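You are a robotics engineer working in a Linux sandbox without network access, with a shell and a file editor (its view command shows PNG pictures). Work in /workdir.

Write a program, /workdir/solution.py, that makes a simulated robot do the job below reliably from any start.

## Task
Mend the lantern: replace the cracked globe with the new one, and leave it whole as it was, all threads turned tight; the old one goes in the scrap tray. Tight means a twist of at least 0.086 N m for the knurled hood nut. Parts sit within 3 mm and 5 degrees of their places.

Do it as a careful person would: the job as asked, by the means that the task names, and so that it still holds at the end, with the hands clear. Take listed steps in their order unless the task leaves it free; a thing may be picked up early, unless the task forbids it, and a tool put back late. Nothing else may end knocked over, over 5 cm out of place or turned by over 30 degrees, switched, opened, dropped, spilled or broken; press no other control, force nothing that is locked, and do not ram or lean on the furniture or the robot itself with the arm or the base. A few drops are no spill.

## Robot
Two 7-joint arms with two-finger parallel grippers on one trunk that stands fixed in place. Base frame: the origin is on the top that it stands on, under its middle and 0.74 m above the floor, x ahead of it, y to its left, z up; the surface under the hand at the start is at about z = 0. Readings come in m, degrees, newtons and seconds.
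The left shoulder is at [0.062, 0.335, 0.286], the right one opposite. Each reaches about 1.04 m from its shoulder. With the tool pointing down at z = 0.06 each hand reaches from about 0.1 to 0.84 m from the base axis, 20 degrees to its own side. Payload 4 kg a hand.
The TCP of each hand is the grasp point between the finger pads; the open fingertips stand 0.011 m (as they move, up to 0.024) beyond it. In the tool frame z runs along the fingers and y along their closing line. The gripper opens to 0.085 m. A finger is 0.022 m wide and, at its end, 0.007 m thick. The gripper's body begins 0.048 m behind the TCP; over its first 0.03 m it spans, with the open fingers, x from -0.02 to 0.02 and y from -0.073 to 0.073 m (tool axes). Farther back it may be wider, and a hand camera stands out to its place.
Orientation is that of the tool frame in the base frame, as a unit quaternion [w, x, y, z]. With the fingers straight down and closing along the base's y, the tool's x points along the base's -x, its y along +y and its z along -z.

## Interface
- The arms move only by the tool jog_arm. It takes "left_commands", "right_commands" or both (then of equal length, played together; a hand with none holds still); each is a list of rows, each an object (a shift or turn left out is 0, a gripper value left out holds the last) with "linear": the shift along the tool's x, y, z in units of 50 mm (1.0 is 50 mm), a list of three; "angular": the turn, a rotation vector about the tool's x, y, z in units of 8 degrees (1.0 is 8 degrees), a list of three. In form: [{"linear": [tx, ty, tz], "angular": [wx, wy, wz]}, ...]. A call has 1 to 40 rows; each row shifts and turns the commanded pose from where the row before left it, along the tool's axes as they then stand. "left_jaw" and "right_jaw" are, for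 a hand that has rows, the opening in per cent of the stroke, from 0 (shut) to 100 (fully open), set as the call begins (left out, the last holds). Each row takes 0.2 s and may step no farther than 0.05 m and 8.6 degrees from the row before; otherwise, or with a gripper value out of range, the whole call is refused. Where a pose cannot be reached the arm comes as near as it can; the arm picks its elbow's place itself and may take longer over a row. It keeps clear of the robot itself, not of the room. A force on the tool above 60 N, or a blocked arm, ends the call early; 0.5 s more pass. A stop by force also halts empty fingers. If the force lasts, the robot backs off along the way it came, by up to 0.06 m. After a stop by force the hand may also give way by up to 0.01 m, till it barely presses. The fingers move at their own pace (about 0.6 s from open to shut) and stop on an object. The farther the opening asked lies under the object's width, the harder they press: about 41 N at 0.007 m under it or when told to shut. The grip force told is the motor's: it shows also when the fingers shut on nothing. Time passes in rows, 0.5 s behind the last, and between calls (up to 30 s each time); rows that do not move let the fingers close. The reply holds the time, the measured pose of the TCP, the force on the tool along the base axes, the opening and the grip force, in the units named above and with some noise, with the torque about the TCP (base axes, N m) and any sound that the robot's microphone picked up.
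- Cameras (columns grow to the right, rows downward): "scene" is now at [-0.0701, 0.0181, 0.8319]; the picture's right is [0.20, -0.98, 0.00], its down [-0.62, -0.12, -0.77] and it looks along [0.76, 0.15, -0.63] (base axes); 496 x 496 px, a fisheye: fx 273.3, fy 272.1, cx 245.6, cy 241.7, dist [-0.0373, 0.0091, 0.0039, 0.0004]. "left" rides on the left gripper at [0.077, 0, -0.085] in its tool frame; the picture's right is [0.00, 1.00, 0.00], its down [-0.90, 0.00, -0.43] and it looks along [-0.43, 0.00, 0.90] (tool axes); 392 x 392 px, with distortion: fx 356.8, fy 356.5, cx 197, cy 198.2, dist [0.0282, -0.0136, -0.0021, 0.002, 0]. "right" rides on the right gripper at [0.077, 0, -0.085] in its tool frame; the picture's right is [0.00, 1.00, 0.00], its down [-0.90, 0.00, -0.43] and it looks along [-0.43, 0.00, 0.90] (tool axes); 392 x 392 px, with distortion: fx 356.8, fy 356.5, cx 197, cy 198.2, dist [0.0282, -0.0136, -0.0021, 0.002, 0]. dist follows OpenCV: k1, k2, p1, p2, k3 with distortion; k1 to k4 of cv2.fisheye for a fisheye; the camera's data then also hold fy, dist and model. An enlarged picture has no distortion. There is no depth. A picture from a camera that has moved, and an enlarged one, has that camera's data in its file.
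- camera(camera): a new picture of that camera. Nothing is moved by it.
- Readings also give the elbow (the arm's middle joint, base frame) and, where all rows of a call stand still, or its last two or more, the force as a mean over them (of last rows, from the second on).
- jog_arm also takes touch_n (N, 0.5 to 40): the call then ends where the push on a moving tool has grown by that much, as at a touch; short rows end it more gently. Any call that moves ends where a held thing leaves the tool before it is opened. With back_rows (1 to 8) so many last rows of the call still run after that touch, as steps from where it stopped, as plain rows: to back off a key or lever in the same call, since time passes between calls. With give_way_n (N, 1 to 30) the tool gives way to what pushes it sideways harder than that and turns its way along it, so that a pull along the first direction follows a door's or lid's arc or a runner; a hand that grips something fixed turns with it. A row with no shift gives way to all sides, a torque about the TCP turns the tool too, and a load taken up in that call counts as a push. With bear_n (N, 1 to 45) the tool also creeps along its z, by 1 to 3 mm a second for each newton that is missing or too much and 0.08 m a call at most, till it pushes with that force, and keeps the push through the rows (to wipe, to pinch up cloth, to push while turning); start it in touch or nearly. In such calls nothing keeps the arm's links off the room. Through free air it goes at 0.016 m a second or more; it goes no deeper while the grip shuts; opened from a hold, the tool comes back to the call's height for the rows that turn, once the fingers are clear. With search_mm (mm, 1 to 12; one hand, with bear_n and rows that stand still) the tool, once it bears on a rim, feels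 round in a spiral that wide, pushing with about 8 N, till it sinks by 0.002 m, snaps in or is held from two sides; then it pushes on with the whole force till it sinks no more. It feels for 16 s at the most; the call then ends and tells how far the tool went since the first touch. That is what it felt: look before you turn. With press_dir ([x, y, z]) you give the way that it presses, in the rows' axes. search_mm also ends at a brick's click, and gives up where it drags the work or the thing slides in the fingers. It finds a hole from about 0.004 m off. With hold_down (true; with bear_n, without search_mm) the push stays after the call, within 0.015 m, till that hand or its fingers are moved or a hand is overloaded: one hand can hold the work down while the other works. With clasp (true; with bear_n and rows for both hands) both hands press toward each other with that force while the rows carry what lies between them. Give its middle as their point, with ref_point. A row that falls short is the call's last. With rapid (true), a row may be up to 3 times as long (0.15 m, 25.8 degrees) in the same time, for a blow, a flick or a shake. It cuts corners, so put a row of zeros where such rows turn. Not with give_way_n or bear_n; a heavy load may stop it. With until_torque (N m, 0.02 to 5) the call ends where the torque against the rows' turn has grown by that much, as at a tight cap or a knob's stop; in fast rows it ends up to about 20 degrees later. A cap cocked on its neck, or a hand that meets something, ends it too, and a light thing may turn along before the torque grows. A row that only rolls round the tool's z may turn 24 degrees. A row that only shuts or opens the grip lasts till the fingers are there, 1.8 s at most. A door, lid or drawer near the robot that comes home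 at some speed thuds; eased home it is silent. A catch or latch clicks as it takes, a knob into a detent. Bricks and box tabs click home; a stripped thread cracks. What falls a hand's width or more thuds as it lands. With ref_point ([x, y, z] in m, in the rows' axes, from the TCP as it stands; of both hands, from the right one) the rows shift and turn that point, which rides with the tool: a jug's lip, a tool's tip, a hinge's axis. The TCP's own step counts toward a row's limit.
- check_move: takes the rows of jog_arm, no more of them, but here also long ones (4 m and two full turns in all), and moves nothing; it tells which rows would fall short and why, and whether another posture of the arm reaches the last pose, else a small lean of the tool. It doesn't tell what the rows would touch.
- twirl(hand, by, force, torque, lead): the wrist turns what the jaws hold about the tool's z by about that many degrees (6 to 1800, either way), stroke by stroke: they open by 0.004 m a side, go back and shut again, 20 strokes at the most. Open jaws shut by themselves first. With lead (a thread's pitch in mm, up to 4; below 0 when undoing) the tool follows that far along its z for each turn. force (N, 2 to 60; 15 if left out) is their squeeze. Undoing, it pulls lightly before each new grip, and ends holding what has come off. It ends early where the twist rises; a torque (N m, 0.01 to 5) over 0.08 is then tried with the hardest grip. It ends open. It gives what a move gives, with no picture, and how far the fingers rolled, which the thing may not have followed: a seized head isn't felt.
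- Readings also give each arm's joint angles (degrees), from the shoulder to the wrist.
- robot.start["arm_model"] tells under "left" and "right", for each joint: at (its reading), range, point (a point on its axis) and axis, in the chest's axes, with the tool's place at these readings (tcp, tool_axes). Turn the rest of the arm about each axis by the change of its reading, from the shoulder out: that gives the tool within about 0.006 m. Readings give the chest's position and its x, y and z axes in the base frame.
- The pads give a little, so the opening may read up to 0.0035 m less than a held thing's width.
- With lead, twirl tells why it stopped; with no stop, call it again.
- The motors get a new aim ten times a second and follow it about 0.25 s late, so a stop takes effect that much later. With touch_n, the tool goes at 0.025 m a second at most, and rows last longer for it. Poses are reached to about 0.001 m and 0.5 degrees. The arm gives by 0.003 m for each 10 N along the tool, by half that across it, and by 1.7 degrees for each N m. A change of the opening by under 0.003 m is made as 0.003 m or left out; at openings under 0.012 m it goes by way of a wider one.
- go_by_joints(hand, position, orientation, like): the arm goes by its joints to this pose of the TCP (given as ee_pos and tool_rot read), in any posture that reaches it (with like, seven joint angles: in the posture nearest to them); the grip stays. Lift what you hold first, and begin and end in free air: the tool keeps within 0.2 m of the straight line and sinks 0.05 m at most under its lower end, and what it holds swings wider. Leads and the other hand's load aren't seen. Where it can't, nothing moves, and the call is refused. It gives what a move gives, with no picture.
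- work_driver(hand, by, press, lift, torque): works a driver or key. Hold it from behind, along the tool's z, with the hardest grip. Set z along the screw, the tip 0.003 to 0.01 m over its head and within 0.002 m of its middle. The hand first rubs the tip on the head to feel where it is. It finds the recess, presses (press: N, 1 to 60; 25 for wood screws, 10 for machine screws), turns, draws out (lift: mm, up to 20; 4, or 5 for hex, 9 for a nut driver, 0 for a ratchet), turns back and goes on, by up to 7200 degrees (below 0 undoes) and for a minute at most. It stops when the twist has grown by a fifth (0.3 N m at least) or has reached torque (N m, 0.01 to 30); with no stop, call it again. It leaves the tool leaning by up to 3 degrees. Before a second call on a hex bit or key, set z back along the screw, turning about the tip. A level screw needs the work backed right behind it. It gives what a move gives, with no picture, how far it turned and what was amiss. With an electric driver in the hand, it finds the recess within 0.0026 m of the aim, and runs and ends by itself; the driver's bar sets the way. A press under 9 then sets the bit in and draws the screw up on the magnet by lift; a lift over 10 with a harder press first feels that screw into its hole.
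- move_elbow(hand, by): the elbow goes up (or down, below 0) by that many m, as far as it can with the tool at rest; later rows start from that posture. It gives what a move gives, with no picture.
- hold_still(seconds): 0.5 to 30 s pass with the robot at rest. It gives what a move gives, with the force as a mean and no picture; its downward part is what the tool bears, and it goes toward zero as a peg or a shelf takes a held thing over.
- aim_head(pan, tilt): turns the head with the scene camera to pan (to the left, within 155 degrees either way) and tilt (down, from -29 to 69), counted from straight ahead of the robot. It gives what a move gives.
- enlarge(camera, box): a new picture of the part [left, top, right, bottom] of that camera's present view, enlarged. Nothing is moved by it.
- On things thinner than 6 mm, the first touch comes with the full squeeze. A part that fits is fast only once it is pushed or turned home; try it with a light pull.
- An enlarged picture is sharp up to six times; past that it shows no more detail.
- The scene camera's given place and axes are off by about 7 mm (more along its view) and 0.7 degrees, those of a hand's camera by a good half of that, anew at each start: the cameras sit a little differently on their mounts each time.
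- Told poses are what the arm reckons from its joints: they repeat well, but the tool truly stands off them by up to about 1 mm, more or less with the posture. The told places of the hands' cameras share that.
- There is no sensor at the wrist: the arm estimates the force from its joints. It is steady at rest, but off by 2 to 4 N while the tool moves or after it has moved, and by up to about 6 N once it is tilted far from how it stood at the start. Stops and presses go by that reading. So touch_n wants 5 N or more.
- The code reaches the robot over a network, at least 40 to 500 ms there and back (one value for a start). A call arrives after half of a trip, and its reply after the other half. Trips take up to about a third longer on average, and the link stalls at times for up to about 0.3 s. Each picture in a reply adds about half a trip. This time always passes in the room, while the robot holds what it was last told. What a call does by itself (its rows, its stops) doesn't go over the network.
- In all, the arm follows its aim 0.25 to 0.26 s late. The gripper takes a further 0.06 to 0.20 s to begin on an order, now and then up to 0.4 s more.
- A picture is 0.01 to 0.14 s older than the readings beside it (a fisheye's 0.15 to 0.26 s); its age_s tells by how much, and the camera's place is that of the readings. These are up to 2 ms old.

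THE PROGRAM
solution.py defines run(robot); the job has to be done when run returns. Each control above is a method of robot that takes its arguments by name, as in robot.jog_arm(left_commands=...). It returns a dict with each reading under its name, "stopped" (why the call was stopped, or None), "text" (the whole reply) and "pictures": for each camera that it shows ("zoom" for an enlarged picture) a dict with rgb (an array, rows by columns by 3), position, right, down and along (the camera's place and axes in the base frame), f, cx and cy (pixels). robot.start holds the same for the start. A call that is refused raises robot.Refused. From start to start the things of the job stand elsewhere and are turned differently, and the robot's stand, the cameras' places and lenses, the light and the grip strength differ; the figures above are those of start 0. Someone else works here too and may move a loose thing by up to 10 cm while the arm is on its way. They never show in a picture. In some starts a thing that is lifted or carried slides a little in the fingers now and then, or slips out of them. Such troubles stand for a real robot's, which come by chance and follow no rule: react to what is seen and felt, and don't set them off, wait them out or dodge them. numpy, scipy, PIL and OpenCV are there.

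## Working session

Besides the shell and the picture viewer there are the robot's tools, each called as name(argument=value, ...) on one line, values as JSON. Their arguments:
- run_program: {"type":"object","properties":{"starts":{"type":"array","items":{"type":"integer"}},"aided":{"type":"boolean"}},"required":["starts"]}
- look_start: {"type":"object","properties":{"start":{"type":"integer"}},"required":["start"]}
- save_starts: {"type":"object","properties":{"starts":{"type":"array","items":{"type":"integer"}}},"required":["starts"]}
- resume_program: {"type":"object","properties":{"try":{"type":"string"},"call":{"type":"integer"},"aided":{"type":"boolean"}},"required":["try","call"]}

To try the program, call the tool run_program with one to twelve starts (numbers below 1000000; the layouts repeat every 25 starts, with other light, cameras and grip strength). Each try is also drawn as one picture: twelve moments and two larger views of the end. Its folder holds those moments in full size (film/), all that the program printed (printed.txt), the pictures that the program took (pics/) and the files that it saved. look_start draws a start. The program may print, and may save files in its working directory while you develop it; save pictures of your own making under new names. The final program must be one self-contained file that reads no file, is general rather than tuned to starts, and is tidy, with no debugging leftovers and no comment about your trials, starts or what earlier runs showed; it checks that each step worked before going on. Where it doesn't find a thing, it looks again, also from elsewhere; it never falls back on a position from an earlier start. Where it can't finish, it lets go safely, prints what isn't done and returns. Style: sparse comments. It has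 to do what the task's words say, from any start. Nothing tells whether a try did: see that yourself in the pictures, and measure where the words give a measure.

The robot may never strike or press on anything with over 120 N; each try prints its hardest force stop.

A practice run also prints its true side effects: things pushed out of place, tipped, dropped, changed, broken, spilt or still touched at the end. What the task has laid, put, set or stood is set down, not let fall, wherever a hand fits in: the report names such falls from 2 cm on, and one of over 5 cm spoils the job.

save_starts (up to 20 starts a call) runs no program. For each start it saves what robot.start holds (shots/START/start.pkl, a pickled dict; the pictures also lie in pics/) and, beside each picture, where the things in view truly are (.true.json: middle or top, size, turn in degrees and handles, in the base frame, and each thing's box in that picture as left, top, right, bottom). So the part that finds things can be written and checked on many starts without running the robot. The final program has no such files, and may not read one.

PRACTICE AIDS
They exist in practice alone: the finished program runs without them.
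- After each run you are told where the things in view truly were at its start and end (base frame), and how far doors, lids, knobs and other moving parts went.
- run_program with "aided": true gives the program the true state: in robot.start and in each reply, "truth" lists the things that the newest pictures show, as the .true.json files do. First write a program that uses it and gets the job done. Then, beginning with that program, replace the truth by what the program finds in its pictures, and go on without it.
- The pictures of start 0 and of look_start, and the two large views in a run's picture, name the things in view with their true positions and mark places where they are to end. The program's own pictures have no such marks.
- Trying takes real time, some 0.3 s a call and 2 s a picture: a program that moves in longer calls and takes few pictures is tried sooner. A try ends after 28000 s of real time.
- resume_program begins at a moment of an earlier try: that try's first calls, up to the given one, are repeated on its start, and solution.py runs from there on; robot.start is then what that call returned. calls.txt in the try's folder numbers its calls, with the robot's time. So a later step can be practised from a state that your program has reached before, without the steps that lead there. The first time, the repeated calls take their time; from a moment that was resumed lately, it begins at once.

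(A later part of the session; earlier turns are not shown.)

```bash
cd /workdir && cat src/60_job.py
```

```text
# ---------------------------------------------------------------- the job

HOVER = 0.07
SURE = 0.5
TWIST = 0.25
UPRIGHT = (0, 6)
LEANS = UPRIGHT + (20, 35, 50, 65, -15, -30)


def outline(rings, place, spread):
    return np.concatenate([place + (r.radius + spread + 0.007) * unit(np.arange(0, 360, 30)) + r.height * UP for r in rings])


class Job(Arms):
    def __init__(self, robot):
        super().__init__(robot)
        self.burner = Part("lantern", BASE, 0.057, 0.085, 0, 0, 0, 0)
        self.nut = Part("nut", NUT, 0.0135, 0.0135, 0.168, 0.028, 0.025, 0.015, (0, -10))
        self.hood = Part("hood", HOOD, 0.0435, 0.027, 0.142, 0.04, 0.033, 0.02, UPRIGHT)
        self.guard = Part("guard", GUARD, 0.031, 0.068, 0.076, 0.068, 0.0605, 0.052, LEANS)
        self.old = Part("cracked globe", SOOTY, 0.0255, 0.065, 0.076, 0.06, 0.0505, 0.045, LEANS)
        self.new = Part("new globe", GLASS, 0.0255, 0.065, 0.076, 0.06, 0.0505, 0.045, LEANS)
        self.parts = [self.nut, self.hood, self.guard, self.old, self.new]
        self.burner.site, self.new.site = "table", "lost"
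        self.room = self.overview = self.fitter = None
        self.grip_lean = self.grip_turn = 0
        self.head_error = np.zeros(3)
        self.failed, self.tight = [], False

    # ---- finding things

    def look_down(self):
        self.overview = View(self.do("camera", camera="scene")["pictures"]["scene"])
        self.overview.eye = self.overview.eye + self.head_error
        return self.overview

    def zoom_down(self, points):
        view = View(self.do("enlarge", camera="scene", box=box_round(self.overview, points))["pictures"]["zoom"])
        view.eye = view.eye + self.head_error
        return view

    def survey(self):
        for hand in SIDE:
            self.posture(hand, PARKED)
        for pan, tilt in ((0, 62), (0, 52), (25, 62), (-25, 62)):
            self.do("aim_head", pan=pan, tilt=tilt)
            view = self.look_down()
            _, table = find_table(view)
            scores, (leaflet, lantern, tray) = zip(*(find(view, table) for find in (find_leaflet, find_lantern, find_tray)))
            if min(scores) > 0.42:
                break
        else:
            raise Trouble("the lantern, its leaflet and the tray were not all seen")
        self.burner.place, self.new.place = lantern.middle, table.middle
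        self.room = Room(table, leaflet, tray, self.burner, self.parts)
        self.search_from_head(self.new)
        self.room.note_clutter(view)

    def locate_tray(self):
        for _ in range(2):
            score, tray = find_tray(self.look_down(), self.room.table)
            if score > 0.55:
                break
            self.withdraw()
        if score < 0.42:
            raise Trouble("the tray is not to be seen")
        self.room.tray = tray

    def candidates(self, part, view, places, count):
        """The likeliest of those places on the table where the part could stand."""
        skip = (part, "tray", "lantern") if part is self.burner else (part, "tray")
        places = places[view.inside(view.pixels(places + part.rings[0].height * UP), 4)]
        places = places[self.room.table.within(places, TABLE_SIZE) > 0.015]
        places = places[self.room.distance(places + 0.005 * UP, skip) > part.radius - 0.025]
        if not len(places):
            return []
        scores, best = ring_scores(view, part.rings, places, 0.0016), []
        for _ in range(count):
            best.append((scores.max(), places[scores.argmax()]))
            scores[np.linalg.norm(places - best[-1][1], axis=1) < 0.02] = -1
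        return best

    def search_from_head(self, part):
        likely = []
        for u, v in itertools.product((-0.42, 0, 0.42), (-0.2, 0.2)):
            view = self.zoom_down(self.room.table.world(grid(0.24, 0.24) + [u, v, 0.03]))
            likely += self.candidates(part, view, self.room.table.world(grid(0.225, 0.003) + [u, v, 0]), 2)
        for _, place in sorted(likely, key=lambda pair: -pair[0])[:4]:
            if self.confirm(part, self.zoom_down(outline(part.rings, place, 0.015)), place):
                return True
        return False

    def confirm(self, part, view, place, free="xy"):
        found, _, share = find_rings(view, part.rings, place + grid(0.009, 0.0015), free=free)
        if share > SURE:
            in_tray = self.room.tray.within(found, TRAY_SIZE) > 0.01
            part.site, part.place = "tray" if in_tray else "table", at(found, TRAY_FLOOR * in_tray)
        return share > SURE

    def search_from_hand(self, part, spot):
        lenses = []
        for hand in [self.hand] if self.load else SIDE:
            for lean in [self.grip_lean] if self.load else (0, 25, 50):
                poses = drawn_back(make_poses(at(spot, 0.03), bearing(hand, spot) + np.arange(-90, 91, 45), lean), 0.24)
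                strain = self.room.strain(hand, poses, self.load) + lean / 100 + (hand != self.hand)
                lenses.append((strain.min(), hand, poses[strain.argmin()]))
        strain, hand, pose = min(lenses, key=lambda lens: lens[0])
        if strain >= BLOCKED:
            return False
        self.use(hand)
        self.travel(pose)
        likely = self.candidates(part, self.look(), at(spot, 0) + grid(0.22, 0.0025), 2)
        return any(self.confirm(part, self.look(outline(part.rings, place, 0.012)), place, "xyz") for _, place in likely)

    def search_on_lantern(self, part):
        self.use(self.fitter)
        self.travel(self.lookout())
        return self.inspect(part)

    def inspect(self, part):
        """Tells whether the part is on the lantern, and notes if it does not sit right there."""
        self.locate(self.burner, 0.015)
        seat = at(self.burner.place, part.seat)
        view = self.look(outline(part.rings, seat + 0.005 * UP, 0.01))
        found, _, share = find_rings(view, part.rings, seat + grid(0.003, 0.0015), free="xyz")
        high = NUT_STARTS - part.seat if part is self.nut else 0
        if share > SURE and np.linalg.norm((found - seat)[:2]) < 0.0028 and -0.003 < (found - seat)[2] < high + 0.003:
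            part.site, part.astray = "lantern", False
            return True
        places = np.concatenate([seat + grid(0.012, 0.0015) + z * UP for z in np.arange(0, 0.031, 0.003)])
        found, _, share = find_rings(view, part.rings, places, free="pose")
        part.site, part.place, part.astray = ("lantern", found, True) if share > 0.4 else ("lost", seat, False)
        return part.astray

    def search(self, part):
        """Looks where it was last, then from the head, then over the whole table from the hands."""
        last = at(part.place, 0)
        over_lantern = part.place[2] > 0.05 and np.linalg.norm(last - self.burner.place) < 0.05
        if over_lantern and self.search_on_lantern(part) or self.search_from_hand(part, last):
            return
        if not self.load:
            self.use(None)
            if self.search_from_head(part):
                return
        spots = table_places(self.room.table, 0.2, 0.12)
        for spot in sorted(spots, key=lambda spot: np.linalg.norm(spot - last)):
            if self.search_from_hand(part, spot):
                return
        raise Trouble(f"the {part.name} is nowhere to be seen")

    def recover(self, part):
        if part.site == "lost":
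            self.search(part)

    def see(self, rings, place, spread, free="xy"):
        """Where the hand's camera sees a thing near that place, or None."""
        view = self.look(outline(rings, place, spread))
        found, _, share = find_rings(view, rings, place + grid(spread, 0.0015), free=free if self.hand in self.mounts else "xyz")
        if share > SURE:
            return found if free == "xyz" else at(found, place[2])

    def locate(self, part, spread):
        place = self.room.place_of(part)
        found = self.see(part.rings, place, spread)
        if found is None:
            part.site, part.place = "lost", place
            raise Trouble(f"the {part.name} is not where it was")
        part.place = found
        if np.linalg.norm(found - place) > 0.03:
            raise Trouble(f"the {part.name} stands elsewhere")

    def see_held(self):
        """Where the held part's underside is, and by how much it leans toward the camera."""
        part, pose = self.load, self.pose()
        place, axes = pose[:3] - part.grasp(self.grip_lean) * UP, tool_axes(pose)
        if self.grip_lean < -10:  # its rim is then out of the picture
            return place, 0.0
        shifts = np.array(list(itertools.product(np.arange(-9, 10, 1.5), (-3, -1.5, 0, 1.5, 3), np.arange(-8, 15, 2)))) / 1000
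        view = self.look(outline(part.rings, place, 0.006))
        found, _, share = find_rings(view, part.rings, place + shifts @ axes.T, free="xyz")
        leaning, axis, share_leaning = fit_rings(view, part.rings, found, "pose")
        slope = np.degrees(np.arcsin(axis @ unit(pose[3])))
        if abs(slope) > 3 and share_leaning > max(SURE, share + 0.05):
            return leaning, slope
        return (found if share > 0.35 else place), 0.0

    def calibrate_camera(self):
        """Learns how the camera sits on the hand from three sides of the lantern."""
        rings = BASE + raised(BRIM, self.hood.seat) + raised(NUT[:2], self.nut.seat)
        self.recover(self.burner)
        rough = self.burner.place
        self.choose_fitter()
        self.use(self.fitter)
        self.travel(self.lookout())
        self.locate(self.burner, 0.04)
        views, pose = [], self.lookout()
        low, high = self.stroke(self.hand, pose[:3])
        for turn in ((low + high) / 2, high, low):
            self.travel(make_poses(pose, turn, 0))
            views.append(self.look(outline(rings, self.burner.place, 0.004)))
        place, error, spread = calibrate(views, rings, self.burner.place)
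        if spread > 0.0007:
            raise Trouble("the views of the lantern do not agree")
        self.correct_head(place - rough)
        self.burner.place, self.mounts[self.hand] = place, error

    def correct_head(self, error):
        self.head_error = error
        for frame in (self.room.table, self.room.leaflet, self.room.tray):
            frame.middle = frame.middle + error
        self.new.place = self.new.place + error
        self.room.clutter = [(x + error[0], y + error[1], *size) for x, y, *size in self.room.clutter]

    # ---- planning

    def lookout(self):
        """A pose over the lantern, or as near to that as is easily reached."""
        radius, way, *_ = to_polar(self.hand, np.r_[self.burner.place, 0, 0])
        point = from_polar(self.hand, np.array([min(radius, 0.66), way, 0.24, 0, 0]))[:3]
        return make_poses(point, np.mean(self.stroke(self.hand, point)), 0)

    def stroke(self, hand, point=None):
        """The widest range of turns that the hand is free to take over the lantern."""
        point = at(self.burner.place, 0.2) if point is None else point
        turns = bearing(hand, point) + np.arange(-MAX_ROLL, MAX_ROLL + 1, 5)
        strain = self.room.strain(hand, make_poses(point, turns, 0), skip=(self.burner, "lantern"))
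        free = strain < min(strain.min() + 0.5, BLOCKED)
        runs = [[turn for turn, _ in run] for ok, run in itertools.groupby(zip(turns, free), lambda pair: pair[1]) if ok]
        widest = max(runs, key=len, default=turns[:1])
        return widest[0], widest[-1]

    def above(self, part, site, poses):
        """From where a grip is begun, and where the part is carried off from."""
        if site == "lantern":
            high = shifted(poses, 0)
            high[..., 2] = max(0.22, ROD_TOP + 0.012 + part.grasp(0))
            return high, high
        return drawn_back(poses, HOVER), shifted(poses, (0.05 if poses[..., 4].flat[0] else HOVER) * UP)

    def grips(self, part, site, places, hand, lean, liked=None):
        """For each place, the cost of the best way to hold the part there, and that pose."""
        way = bearing(hand, places)[:, None]
        if abs(lean) > 10 or lean == UPRIGHT[-1]:
            turns = way + (np.array([0]) if lean > 0 else np.arange(-60, 61, 20))
        else:
            turns = way + wrap((way if liked is None else liked) + np.arange(0, 360, 20) - way)
        poses = make_poses(places[:, None] + part.grasp(lean) * UP, turns, lean)
        skip = {"lantern": (self.burner, "lantern"), "tray": ("tray",)}.get(site, ()) + (part,)
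        cost = sum(self.room.strain(hand, p, skip=skip) for p in (poses, *self.above(part, site, poses))) / 3
        cost = cost + abs(lean) / 80 + 0.1 * (np.abs(turns - way) / 90) ** 3
        if liked is not None:
            cost = cost + 0.25 * ramp(np.abs(wrap(turns - liked)), 0, 20)
        for failed in self.failed:
            cost = cost + (np.linalg.norm((poses - failed)[..., :3], axis=-1) < 0.02) * (np.abs(wrap(turns - failed[3])) < 30) * (lean == failed[4])
        if site == "lantern" and (lean not in UPRIGHT or hand != self.fitter):
            cost = cost + BLOCKED
        return cost.min(1), poses[np.arange(len(places)), cost.argmin(1)]

    def goals(self, part, site):
        """The places that would do at a site, and what speaks against each."""
        if site == "lantern":
            return at(self.burner.place, part.seat)[None], np.zeros(1)
        if site == "tray":
            offsets = grid(0.028, 0.007) * [1, 0.5, 0]
            return self.room.tray.world(offsets + TRAY_FLOOR * UP), 12 * np.linalg.norm(offsets, axis=1)
        places = table_places(self.room.table, 0.03, 0.1)
        clear = self.room.distance(places + 0.01 * UP, (part,)) - part.radius
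        cost = ramp(clear, 0.1, 0.04) ** 2 + 1.5 * np.linalg.norm(places - self.burner.place, axis=1)
        keep = (clear > 0.04) & (places[:, 0] > 0.05)
        return places[keep], cost[keep]

    def route(self, part, goal):
        """The hand, the lean and the next stop; a stop on the table is made where one grip does not do."""
        ways = list(itertools.product(SIDE, part.leans))
        if self.load is part:
            taking = {way: BLOCKED * (way != (self.hand, self.grip_lean)) for way in ways}
        else:
            place = self.room.place_of(part)[None]
            taking = {way: self.grips(part, part.site, place, *way)[0][0] + 0.4 * (way[0] != self.hand) for way in ways}
        firsts = [way for way in ways if taking[way] < BLOCKED / 3]
        places, against = self.goals(part, goal)
        giving = {way: self.grips(part, goal, places, *way)[0] + against
                  for way in ways if goal == "tray" or way[0] == self.fitter and way[1] in UPRIGHT}
        routes = [(taking[way] + giving[way].min(), *way, goal, places[giving[way].argmin()])
                  for way in firsts if way in giving]
        if min((route[0] for route in routes), default=BLOCKED) > 1.6:
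            spots, against = self.goals(part, "table")
            seconds = [way for way in giving if giving[way].min() < BLOCKED / 3]
            resting = {way: self.grips(part, "table", spots, *way)[0] for way in {*firsts, *seconds}}
            for first, second in itertools.product(firsts, seconds):
                cost = resting[first] + resting[second] + against
                total = taking[first] + cost.min() + giving[second].min() + 0.8 + 0.4 * (first[0] != second[0])
                routes.append((total, *first, "table", spots[cost.argmin()]))
        cost, *route = min(routes, key=lambda route: route[0], default=[BLOCKED])
        if cost >= BLOCKED / 3:
            raise Trouble(f"no hand can bring the {part.name} to the {goal}")
        return route

    def choose_fitter(self):
        """The hand that works on the lantern."""
        costs = {}
        for self.fitter in SIDE:
            low, high = self.stroke(self.fitter)
            on_lantern = sum(min(self.grips(part, "lantern", self.goals(part, "lantern")[0], self.fitter, lean)[0][0]
                                 for lean in part.leans[:2]) for part in (self.nut, self.guard, self.old))
            errands = [self.grips(self.old, "tray", self.goals(self.old, "tray")[0], self.fitter, 0)[0].min(),
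                       self.grips(self.new, "table", self.new.place[None], self.fitter, 0)[0][0]]
            costs[self.fitter] = on_lantern + np.minimum(errands, 1).sum() + (250 - high + low) / 100
            costs[self.fitter] += 10 * max(to_polar(self.fitter, np.r_[self.burner.place, 0, 0])[0] - 0.66, 0)
        self.fitter = min(costs, key=costs.get)

    # ---- moving things

    def travel(self, goal, **options):
        stopped = self.follow(self.room.path(self.hand, self.pose(), goal, self.load), **options)
        if stopped:
            raise Trouble(stopped)

    def withdraw(self):
        """Takes the hand up and back, out of the head's view."""
        if self.hand:
            way = -SIDE[self.hand] * READY[0]
            self.travel(make_poses(at(SHOULDER[self.hand] + 0.385 * unit(way), 0.42), way, self.pose()[4] * bool(self.load)))

    def use(self, hand):
        if hand == self.hand:
            return
        if self.hand:
            self.withdraw()
            self.posture(self.hand, PARKED)
        self.hand = hand
        if hand:
            self.posture(hand, READY)

    def come_to(self, part, pose):
        """Brings the open fingers round the part and makes sure that it is still there."""
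        site, lean = part.site, pose[4]
        self.travel(self.above(part, site, pose)[0], opening=part.opening)
        if site == "lantern":
            self.locate(self.burner, 0.015)
            place = self.room.place_of(part)
            found = self.see(part.rings, place, 0.006, "xyz" if part is self.nut else "xy")
            place = place if found is None else found
        else:
            self.locate(part, 0.035)
            place = part.place
        pose = np.r_[place + part.grasp(lean) * UP, pose[3:]]
        self.settle(self.above(part, site, pose)[0], 0.001)
        if self.feel(pose, 0.005) > 0.003:
            raise Trouble(f"the fingers met something over the {part.name}")
        found = self.see(part.rings, place, 0.005) if lean >= -10 else place
        if found is None and site != "lantern":
            raise Trouble(f"the {part.name} is not between the fingers")
        pose = shifted(pose, 0 if found is None else found - place)
        self.settle(pose, 0.0006)
        return pose

    def pick(self, part, hand, lean):
        self.use(hand)
        site = part.site
        pose = self.grips(part, site, self.room.place_of(part)[None], hand, lean, self.pose()[3] if part.turned == 0 else None)[1][0]
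        self.failed.append(pose)
        if part is self.nut and site == "lantern":
            self.unscrew()
        else:
            self.come_to(part, pose)
            self.grip(part.shut)
            if not self.holds(part):
                self.grip(part.opening)
                part.site, part.place = "lost", self.room.place_of(part)
                raise Trouble(f"the fingers missed the {part.name}")
        pose, self.failed = self.pose(), []
        self.load, self.grip_lean, self.grip_turn, part.site, part.astray = part, lean, pose[3], "hand", False
        self.move(self.above(part, site, np.r_[pose[:4], lean])[1], 0.012)
        self.check_load()

    def line_up(self, place):
        """The pose that would bring the held part upright to that place."""
        for _ in range(3):
            self.check_load()
            found, slope = self.see_held()
            pose = self.pose()
            if not slope:
                break
            self.move(pose + [0, 0, 0, 0, slope])
        return shifted(pose, place - found)

    def put(self, part, site, place):
        liked = self.grip_turn - part.turned
        pose = self.grips(part, site, place[None], self.hand, self.grip_lean, liked)[1][0]
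        if part is self.nut and site == "lantern":
            pose[3] = self.stroke(self.hand)[1]
        self.travel(self.above(part, site, pose)[1])
        if site == "lantern":
            place = self.seat(part)
        else:
            pose = self.line_up(place)
            self.move(np.r_[pose[:2], self.pose()[2], pose[3:]])
            if self.feel(pose, 0.004, 0.009) > 0.009:
                self.room.clutter += [(*place[:2], 0.03, 0.03)] * (site == "table")
                raise Trouble(f"something is in the way of the {part.name}")
        self.check_load()
        pose = self.pose()
        part.site, part.place, part.turned = site, place, wrap(part.turned + pose[3] - self.grip_turn)
        self.load = None
        if part is self.nut and site == "lantern":
            return
        self.grip(min(part.opening, part.width + 0.02))
        self.move(self.above(part, site, pose)[0], 0.015)
        if site != "lantern":
            self.locate(part, 0.008)
        elif not self.inspect(part) or part.astray:
            raise Trouble(f"the {part.name} does not sit right")

    def seat(self, part):
        """Lowers the held part over the rod to its seat."""
        high = self.pose()[2]
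        for nudge in [0 * UP, 0 * UP, *circle(0.0012, 0, 4), *circle(0.0024, 0, 6)]:
            self.locate(self.burner, 0.015)
            place = at(self.burner.place, NUT_STARTS if part is self.nut else part.seat)
            pose = self.line_up(place + nudge)
            self.settle(np.r_[pose[:2], min(high, pose[2] - place[2] + ROD_TOP + 0.006), pose[3:]])
            if self.feel(pose, 0.003, 0.004) < (0.0017 if part is self.nut else 0.0025):
                return place
            self.move(np.r_[self.pose()[:2], high, pose[3:]], 0.012)
        raise Trouble(f"the {part.name} does not go onto its seat")

    def back_off(self):
        """Clears the hand from whatever it was at, and takes stock of its load."""
        if not self.hand:
            return
        pose = self.pose()
        if self.load and not self.holds(self.load):
            self.load.site, self.load.place = "lost", pose[:3]
            self.load = None
        if not self.load:
            self.grip(min(0.085, max(self.reading("finger_gap") + 0.01, 0.06)))
        over_lantern = np.linalg.norm((pose[:3] - self.burner.place)[:2]) < 0.07 and abs(pose[4]) < 12
        rise = 0.255 - pose[2] if over_lantern else min(0.14 - pose[2], HOVER)
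        if rise > 0.005:
            self.follow(self.steps(pose, shifted(pose, rise * UP) if self.load else drawn_back(pose, rise), 0.012))

    def bring(self, part, goal):
        for _ in range(4):
            self.recover(self.burner)
            self.recover(part)
            if part.site == goal and not part.astray:
                return
            if goal == "tray":
                self.locate_tray()
            hand, lean, site, place = self.route(part, goal)
            if self.load is not part:
                self.pick(part, hand, lean)
            self.put(part, site, place)
        raise Trouble(f"the {part.name} does not get to the {goal}")

    # ---- the nut

    def centre_on_nut(self, place, turn, within):
        place = at(place, np.clip(place[2], self.nut.seat, NUT_STARTS))
        self.settle(make_poses(place + self.nut.grasp(0) * UP, turn, 0), within)
        return place

    def regrip_nut(self, turn):
        """Turns the open fingers back and centres them on the nut; gives its height over its seat."""
        self.roll_to(turn)
        place = self.centre_on_nut(self.pose()[:3] - self.nut.grasp(0) * UP, turn, 0.003)
        found = self.see(NUT, place, 0.005, "xyz")
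        if found is None:
            self.nut.site, self.nut.place = "lost", place
            raise Trouble("the nut is not between the fingers")
        self.centre_on_nut(found, turn, 0.0008)
        return found[2] - self.nut.seat

    def come_to_nut(self, turn):
        pose = self.come_to(self.nut, make_poses(self.room.place_of(self.nut) + self.nut.grasp(0) * UP, turn, 0))
        return pose[2] - self.nut.grasp(0) - self.nut.seat

    def wrench(self, step, count, **options):
        """Turns the nut while bearing down on it, so that the lantern does not turn along."""
        return self.jog([{}] * 3 + [{"angular": [0.0, 0.0, step / 8]}] * count, bear_n=10, **options)

    def unscrew(self):
        low, high = self.stroke(self.hand)
        height = self.come_to_nut(low)
        if height < 0.002:
            self.grip(self.nut.shut)
            self.wrench(-4, 11)
            self.grip(self.nut.width + 0.014)
            height = self.regrip_nut(low)
        near_end = False
        for _ in range(int(4000 / (high - low))):
            if near_end:  # a nut at rest at the very end of its thread locks: it needs a run-up
                self.grip(self.nut.shut)
                self.roll_to(low)
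            self.do("twirl", hand=self.hand, by=low - high + 10, force=20, lead=-PITCH)
            if self.holds(self.nut):
                return
            near_end = height > NUT_STARTS - self.nut.seat - 0.0025
            height = self.regrip_nut(low + 60 * near_end)
        raise Trouble("the nut does not come off")

    def tighten(self):
        """Turns on a little; the nut is tight if the twist stops it and twice more lets it go no farther."""
        self.grip(self.nut.shut)
        turns = [self.pose()[3]]
        while len(turns) < 8 and self.wrench(2, 16, until_torque=TWIST) and self.holds(self.nut):
            turns.append(self.pose()[3])
            if len(turns) > 3 and wrap(turns[-3] - turns[-1]) < 9:
                return True
        self.grip(self.nut.width + 0.014)
        return False

    def fasten(self):
        self.bring(self.nut, "lantern")
        low, high = self.stroke(self.hand)
        if not self.holds(self.nut):
            self.come_to_nut(high)
        for _ in range(int(4000 / (high - low)) + 4):
            self.do("twirl", hand=self.hand, by=high - low - 10, force=20, lead=PITCH, torque=0.06)
            if self.regrip_nut(high) < 0.002:
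                self.tight = self.tighten()
                if self.tight:
                    return self.back_off()
                self.regrip_nut(high)
        self.nut.place, self.nut.astray = self.room.place_of(self.nut), True
        raise Trouble("the nut does not go tight")

    # ---- the whole

    def insist(self, step, *arguments):
        for left in range(6, -1, -1):
            try:
                return step(*arguments)
            except Trouble as trouble:
                self.back_off()
                if not left:
                    raise
                print("trying again:", trouble)

    def check_scrap(self):
        self.use(None)
        self.locate_tray()
        if self.old.site == "tray" and not self.confirm(self.old, self.zoom_down(outline(SOOTY, self.old.place, 0.015)), self.old.place):
            self.old.site = "lost"
        self.bring(self.old, "tray")
        self.use(None)

    def mend(self):
        self.survey()
        self.insist(self.calibrate_camera)
        self.insist(self.recover, self.new)
        for part in (self.nut, self.hood, self.guard):
            self.insist(self.bring, part, "table")
        self.insist(self.bring, self.old, "tray")
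        for part in (self.new, self.guard, self.hood):
            self.insist(self.bring, part, "lantern")
        self.insist(self.fasten)
        self.insist(self.check_scrap)

    def give_up(self):
        """Sets down what is held, takes the hand away and tells what is not done."""
        try:
            if self.load:
                self.bring(self.load, "table")
            self.use(None)
        except Trouble as trouble:
            print("could not clear the hand away:", trouble)
        for part in self.parts:
            goal = "tray" if part is self.old else "lantern"
            if part.site != goal or part.astray:
                print(f"not done: the {part.name} is not in its place at the {goal}")
        if not self.tight:
            print("not done: the nut has not been turned tight")


def run(robot):
    job = Job(robot)
    try:
        job.mend()
    except Trouble as trouble:
        print("giving up:", trouble)
        job.give_up()
```

```bash
cd /workdir && cat src/40_room.py src/50_arms.py
```

```text
# ---------------------------------------------------------------- reach and clearance
# A pose is (x, y, z, turn, lean): the hand camera stands toward turn, and the fingers lean that way.

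SHOULDER = {hand: np.array([0.062, 0.335 * side, 0.286]) for hand, side in SIDE.items()}
UPPER_ARM, FOREARM, HAND = 0.4208, 0.3143, 0.3095
FINGER_BALLS = [(0, y, z, 0.012) for y in (-0.048, 0.048) for z in (0.004, -0.02)]
KNUCKLE_BALLS = [(0, y, -0.046, 0.02) for y in (-0.056, 0.056)] + [(0, y, -0.076, 0.026) for y in (-0.048, 0, 0.048)]
CAMERA_BALLS = [(0.081, 0, -0.1, 0.028), (-0.036, 0, -0.098, 0.029)] + [(0.052, y, -0.15, 0.03) for y in (-0.024, 0.024)]
HAND_BALLS = np.array(FINGER_BALLS + KNUCKLE_BALLS + CAMERA_BALLS + [(0, 0, z, 0.045) for z in (-0.125, -0.18, -0.245, -0.31)])
ROBOT_POSTS = [(0.062, y, 0.052, 0.33) for y in (-0.335, 0.335)] + [(0, 0, 0.052, 0.12), (0.05, 0, 0.04, 0.12), (-0.035, 0, 0.04, 1)]
BLOCKED = 100.0
MAX_ROLL = 125


def tool_axes(poses):
    out, lean = unit(poses[..., 3]), np.radians(poses[..., 4:5])
    x, z = out * np.cos(lean) + UP * np.sin(lean), out * np.sin(lean) - UP * np.cos(lean)
    return np.stack([x, np.cross(z, x), z], -1)


def shifted(poses, shift):
    poses = np.array(poses, float)
    poses[..., :3] += shift
    return poses


def drawn_back(poses, by):
    return shifted(poses, -by * tool_axes(poses)[..., 2])


def bearing(hand, points):
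    d = points[..., :2] - SHOULDER[hand][:2]
    return np.degrees(np.arctan2(d[..., 1], d[..., 0]))


def make_poses(points, turn, lean):
    return np.stack(np.broadcast_arrays(points[..., 0], points[..., 1], points[..., 2], turn, lean), -1).astype(float)


def to_polar(hand, pose):
    way = bearing(hand, pose)
    return np.array([np.linalg.norm(pose[:2] - SHOULDER[hand][:2]), way, pose[2], wrap(pose[3] - way), pose[4]])


def from_polar(hand, polar):
    radius, way, z, roll, lean = np.moveaxis(polar, -1, 0)
    return make_poses(SHOULDER[hand] * [1, 1, 0] + radius[..., None] * unit(way) + z[..., None] * UP, way + roll, lean)


def arm_shape(hand, poses):
    """Balls (middle, radius) that cover the arm with its elbow up, and how much reach is to spare."""
    axes, tcp = tool_axes(poses), poses[..., :3]
    wrist = tcp - HAND * axes[..., 2]
    span = wrist - SHOULDER[hand]
    length = np.linalg.norm(span, axis=-1, keepdims=True)
    along = span / length
    up = UP - along * along[..., 2:]
    up /= np.linalg.norm(up, axis=-1, keepdims=True) + 1e-9
    foot = (UPPER_ARM ** 2 - FOREARM ** 2 + length ** 2) / (2 * length)
    elbow = SHOULDER[hand] + foot * along + np.sqrt(np.maximum(UPPER_ARM ** 2 - foot ** 2, 0)) * up
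    bend = np.degrees(np.arccos(((wrist - elbow) / FOREARM * axes[..., 2]).sum(-1).clip(-1, 1)))
    way = bearing(hand, poses)
    spare = np.min([0.729 - length[..., 0], length[..., 0] - 0.252, 0.003 * (112 - bend),
                    (span * unit(way)).sum(-1) - 0.1, 0.003 * (MAX_ROLL + 15 - np.abs(wrap(poses[..., 3] - way)))], 0)
    links = [wrist + t * (elbow - wrist) for t in (0.25, 0.5, 0.75, 1)] + [(elbow + SHOULDER[hand]) / 2]
    middles = np.concatenate([tcp[..., None, :] + HAND_BALLS[:, :3] @ np.swapaxes(axes, -1, -2), np.stack(links, -2)], -2)
    return middles, np.r_[HAND_BALLS[:, 3], [0.05] * len(links)], spare


class Room:
    """What stands on and round the table."""

    def __init__(self, table, leaflet, tray, burner, parts):
        self.table, self.leaflet, self.tray, self.burner, self.parts = table, leaflet, tray, burner, parts
        self.to_wall = table.axes[1] * np.sign(table.axes[1] @ leaflet.axes[1])
        self.clutter = []

    def place_of(self, part):
        return at(self.burner.place, part.seat) if part.site == "lantern" and not part.astray else part.place

    def posts(self, skip):
        """Upright cylinders (x, y, radius, top) round everything but the things to skip."""
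        posts = ROBOT_POSTS + self.clutter
        for part in [self.burner, *self.parts]:
            if part.site not in ("hand", "lost") and part not in skip and part.site not in skip:
                x, y, z = self.place_of(part)
                posts = posts + [(x, y, part.radius, z + part.height)] + [(x, y, 0.01, ROD_TOP)] * (part is self.burner)
        return np.array(posts)

    def distance(self, points, skip=()):
        u, v, z = np.moveaxis(self.leaflet.local(points), -1, 0)
        section = np.max([0.5 * z - 0.866 * (v + 0.0965), 0.987 * (v - 0.0965) + 0.16 * z, z - 0.265], 0)
        nearest = np.minimum(np.hypot(np.maximum(np.abs(u) - 0.21, 0), np.maximum(section, 0)) - 0.01,
                             TABLE_SIZE[1] / 2 - (points - self.table.middle) @ self.to_wall)
        if "tray" not in skip:
            outside = np.maximum(-self.tray.within(points, TRAY_SIZE), 0)
            nearest = np.minimum(nearest, np.hypot(outside, np.maximum(z - 0.025, 0)))
        for x, y, radius, top in self.posts(skip):
            outside = np.maximum(np.hypot(points[..., 0] - x, points[..., 1] - y) - radius, 0)
            nearest = np.minimum(nearest, np.hypot(outside, np.maximum(z - top, 0)))
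        return nearest

    def to_ends(self, points):
        """The distance from the table's ends, where other things are kept."""
        u, _, z = np.moveaxis(self.table.local(points), -1, 0)
        return np.hypot(np.maximum(TABLE_SIZE[0] / 2 - 0.17 - np.abs(u), 0), np.maximum(z - 0.1, 0))

    def strain(self, hand, poses, load=None, skip=()):
        """What each pose costs: nothing with room and reach to spare, BLOCKED where either runs out."""
        middles, radii, spare = arm_shape(hand, poses)
        clear = (self.distance(middles, skip) - radii).min(-1)
        clear = np.minimum(clear, (middles[..., 2] - radii)[..., len(FINGER_BALLS):].min(-1) + 0.005)
        clear = np.minimum(clear, np.maximum((self.to_ends(middles) - radii).min(-1), 0.005))
        if load is not None:
            outline = np.r_[circle(load.radius, 0), circle(load.radius, load.height), [0 * UP]]
            outline = (poses[..., :3] - load.grasp(poses[..., 4].flat[0]) * UP)[..., None, :] + outline
            clear = np.minimum(clear, self.distance(outline, skip).min(-1))
        return ramp(clear, 0.06, 0) ** 2 + 0.5 * ramp(spare, 0.04, 0) ** 2 + BLOCKED * ((clear < 0.002) | (spare < 0))

    def path(self, hand, start, goal, load):
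        """The easiest way between two poses: up, across, perhaps by a third pose, and down."""
        a, b = to_polar(hand, start), to_polar(hand, goal)
        lifts = [np.array([0, 0, h, 0, 0]) for h in (0, 0.03, 0.07, 0.12, 0.18, 0.26)]
        between = [np.array([r, *((a + b) / 2)[1:2], z, *((a + b) / 2)[3:]])
                   for r in (0.3, 0.42, 0.54, 0.66) for z in (0.16, 0.26, 0.34, 0.42)]
        ups, downs = [a + h for h in lifts], [b + h for h in lifts]

        def length(p, q):
            return np.linalg.norm((q - p) * [1, np.radians(p[0] + q[0]) / 2, 1, 0.002, 0.004])

        def costs(firsts, seconds):
            legs = np.array([[np.linspace(p, q, 24)[1:] for q in seconds] for p in firsts])
            poses = from_polar(hand, legs)
            lengths = np.array([[length(p, q) for q in seconds] for p in firsts])
            strain = self.strain(hand, poses, load) + ramp(poses[..., 2], 0.2, 0.1) ** 2
            return lengths * (1 + 6 * strain.mean(-1))

        rise, sink = costs([a], ups)[0], costs(downs, [b])[:, 0]
        straight = rise[:, None] + costs(ups, downs) + sink
        detour = rise[:, None, None] + costs(ups, between)[:, :, None] + costs(between, downs) + sink + 0.03
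        if straight.min() <= detour.min():
            i, k = np.unravel_index(straight.argmin(), straight.shape)
            corners = [a, ups[i], downs[k], b]
        else:
            i, j, k = np.unravel_index(detour.argmin(), detour.shape)
            corners = [a, ups[i], between[j], downs[k], b]
        legs = [np.linspace(p, q, int(max(length(p, q) / 0.032, np.abs((q - p)[[1, 3, 4]]).sum() / 7.5)) + 2)[1:]
                for p, q in zip(corners, corners[1:]) if length(p, q) > 0]
        poses = from_polar(hand, np.concatenate(legs or [[b]]))
        blocked = self.strain(hand, poses, load) >= BLOCKED
        if blocked[np.linalg.norm(poses[:, :3] - start[:3], axis=1) > 0.05].any():
            raise Trouble("no clear way")
        return poses

    def hidden(self, points, eye):
        """Whether a known thing or an arm stands between the points and the eye."""
        rays = points[:, None] + np.linspace(0, 0.5, 25)[:, None] * (eye - points)[:, None]
        arms = np.linalg.norm(rays[..., None, :2] - FEET[:2, :2], axis=-1).min(-1) < 0.085
        return ((self.distance(rays) < 0.022) | arms).any(1)

    def note_clutter(self, view):
        """Whatever else stands on the table is kept clear of too."""
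        other = off_table(table_tint(view))
        places = table_places(self.table, 0.02, 0.02)
        places = places[places[:, 0] > 0]
        places = places[np.min([view.sample(other, places + z * UP) for z in (0.01, 0.04, 0.07)], 0) > 0.7]
        self.clutter = [(x, y, 0.015, 0.1) for x, y, _ in places[~self.hidden(places + 0.04 * UP, view.eye)]]


# ---------------------------------------------------------------- the arms and their cameras

PARKED, READY = (10, -10, 30, 100), (25, 10, 70, 100)


def tool_frame(readings, hand):
    return np.array(readings[hand + "_ee_pos"]), Rotation.from_quat(np.roll(readings[hand + "_tool_rot"], -1)).as_matrix()


def box_round(view, points):
    uv = view.pixels(points)
    side = min(np.ptp(uv, axis=0).max(), view.size[0])
    corner = np.clip((uv.min(0) + uv.max(0) - side) / 2, 0, view.size[0] - side)
    return [int(x) for x in (*corner, *(corner + side))]


class Arms:
    """One arm works at a time; the other stands upright, out of its way and out of the pictures."""

    def __init__(self, robot):
        self.robot, self.now = robot, robot.start
        self.hand = self.load = None
        self.first_views = {hand: View(robot.start["pictures"][hand]) for hand in SIDE}
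        self.mounts = {}

    def do(self, control, **arguments):
        try:
            reply = getattr(self.robot, control)(**arguments)
        except self.robot.Refused as refusal:
            raise Trouble(f"{control} was refused: {refusal}")
        if "left_ee_pos" in reply:
            self.now = reply
        return reply

    def reading(self, name):
        return self.now[f"{self.hand}_{name}"]

    def pose(self):
        tcp, axes = tool_frame(self.now, self.hand)
        return np.r_[tcp, np.degrees([np.arctan2(axes[0, 1], -axes[1, 1]), np.arctan2(axes[2, 0], -axes[2, 2])])]

    def posture(self, hand, joints):
        inward, shoulder, elbow, wrist = joints
        slopes = np.radians(np.cumsum(joints[1:]))
        way, links = -SIDE[hand] * inward, np.array([UPPER_ARM, FOREARM, HAND])
        tcp = SHOULDER[hand] + links @ np.sin(slopes) * unit(way) + links @ np.cos(slopes) * UP
        turn = Rotation.from_matrix(tool_axes(np.r_[tcp, way, 180 - sum(joints[1:])])).as_quat()
        reply = self.do("go_by_joints", hand=hand, position=tcp.tolist(), orientation=np.roll(turn, 1).tolist(),
                        like=[inward, shoulder, 0, elbow, 0, wrist, 0])
        if reply["stopped"]:
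            raise Trouble(reply["stopped"])

    def jog(self, rows, opening=None, **options):
        if opening is not None:
            options[self.hand + "_jaw"] = min(100.0, opening / 0.085 * 100)
        for i in range(0, len(rows), 40):
            stopped = self.do("jog_arm", **{self.hand + "_commands": rows[i:i + 40]}, **options)["stopped"]
            if stopped:
                return stopped

    def follow(self, poses, **options):
        """Moves through the poses; tells why it stopped, if it did."""
        tcp, axes = tool_frame(self.now, self.hand)
        rows = []
        for pose, turned in zip(poses, tool_axes(poses)):
            rows.append({"linear": ((pose[:3] - tcp) @ axes / 0.05).tolist(),
                         "angular": (Rotation.from_matrix(axes.T @ turned).as_rotvec(degrees=True) / 8).tolist()})
            tcp, axes = pose[:3], turned
        stopped = self.jog(rows, **options)
        if not stopped and "touch_n" not in options and np.linalg.norm(self.pose()[:3] - tcp) > 0.015:
            return "the arm fell short"
        return stopped

    def steps(self, start, goal, step):
        goal = np.r_[goal[:3], start[3] + wrap(goal[3] - start[3]), goal[4]]
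        count = max(np.linalg.norm((goal - start)[:3]) / step, np.abs(goal - start)[3:].sum() / 7.5)
        return np.linspace(start, goal, int(count) + 2)[1:]

    def move(self, goal, step=0.02, **options):
        stopped = self.follow(self.steps(self.pose(), goal, step), **options)
        if stopped:
            raise Trouble(stopped)

    def settle(self, goal, within=0.0006):
        for _ in range(3):
            if np.linalg.norm((self.pose() - goal)[:3]) > within or abs(wrap(self.pose()[3] - goal[3])) > 2:
                self.move(goal)

    def roll_to(self, turn):
        way = bearing(self.hand, self.pose())
        by = wrap(self.pose()[3] - way) - wrap(turn - way)
        count = int(abs(by) / 8) + 1
        stopped = self.jog([{"angular": [0.0, 0.0, by / count / 8]}] * count)
        if stopped:
            raise Trouble(stopped)

    def feel(self, goal, step, beyond=0.0):
        """Straight on to the goal, ready to stop at a touch; tells how far before the goal something is in the way."""
        way = (goal - self.pose())[:3]
        way /= np.linalg.norm(way)
        slow, end, touched = shifted(goal, -0.005 * way), shifted(goal, beyond * way), np.inf
        for _ in range(6):
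            pose = self.pose()
            if (slow - pose)[:3] @ way > 0 and beyond:
                poses = np.r_[self.steps(pose, slow, step), self.steps(slow, end, 0.00125)]
            else:
                poses = self.steps(pose, end, 0.00125 if beyond else step)
            stopped = self.follow(poses, touch_n=6)
            self.check_load()
            short = (goal - self.pose())[:3] @ way
            if not stopped or short < 0.0015 or abs(short - touched) < 0.0012:
                break
            touched = short
            self.move(shifted(self.pose(), -0.003 * way))
        return short

    def grip(self, opening):
        self.jog([{}] * 3, opening)

    def holds(self, part):
        return self.reading("grip_force") > 5 and -0.004 < self.reading("finger_gap") - part.width < 0.005

    def check_load(self):
        if self.load and not self.holds(self.load):
            raise Trouble(f"the {self.load.name} has slipped out")

    def look(self, points=None):
        """A picture from the working hand, enlarged round the points."""
        if points is None:
            pic = self.do("camera", camera=self.hand)["pictures"][self.hand]
        else:
            (tcp, axes), (first_tcp, first_axes) = (tool_frame(r, self.hand) for r in (self.now, self.robot.start))
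            box = box_round(self.first_views[self.hand], (points - tcp) @ axes @ first_axes.T + first_tcp)
            pic = self.do("enlarge", camera=self.hand, box=box)["pictures"]["zoom"]
        return View(pic, self.mounts.get(self.hand, np.zeros(6)))
```

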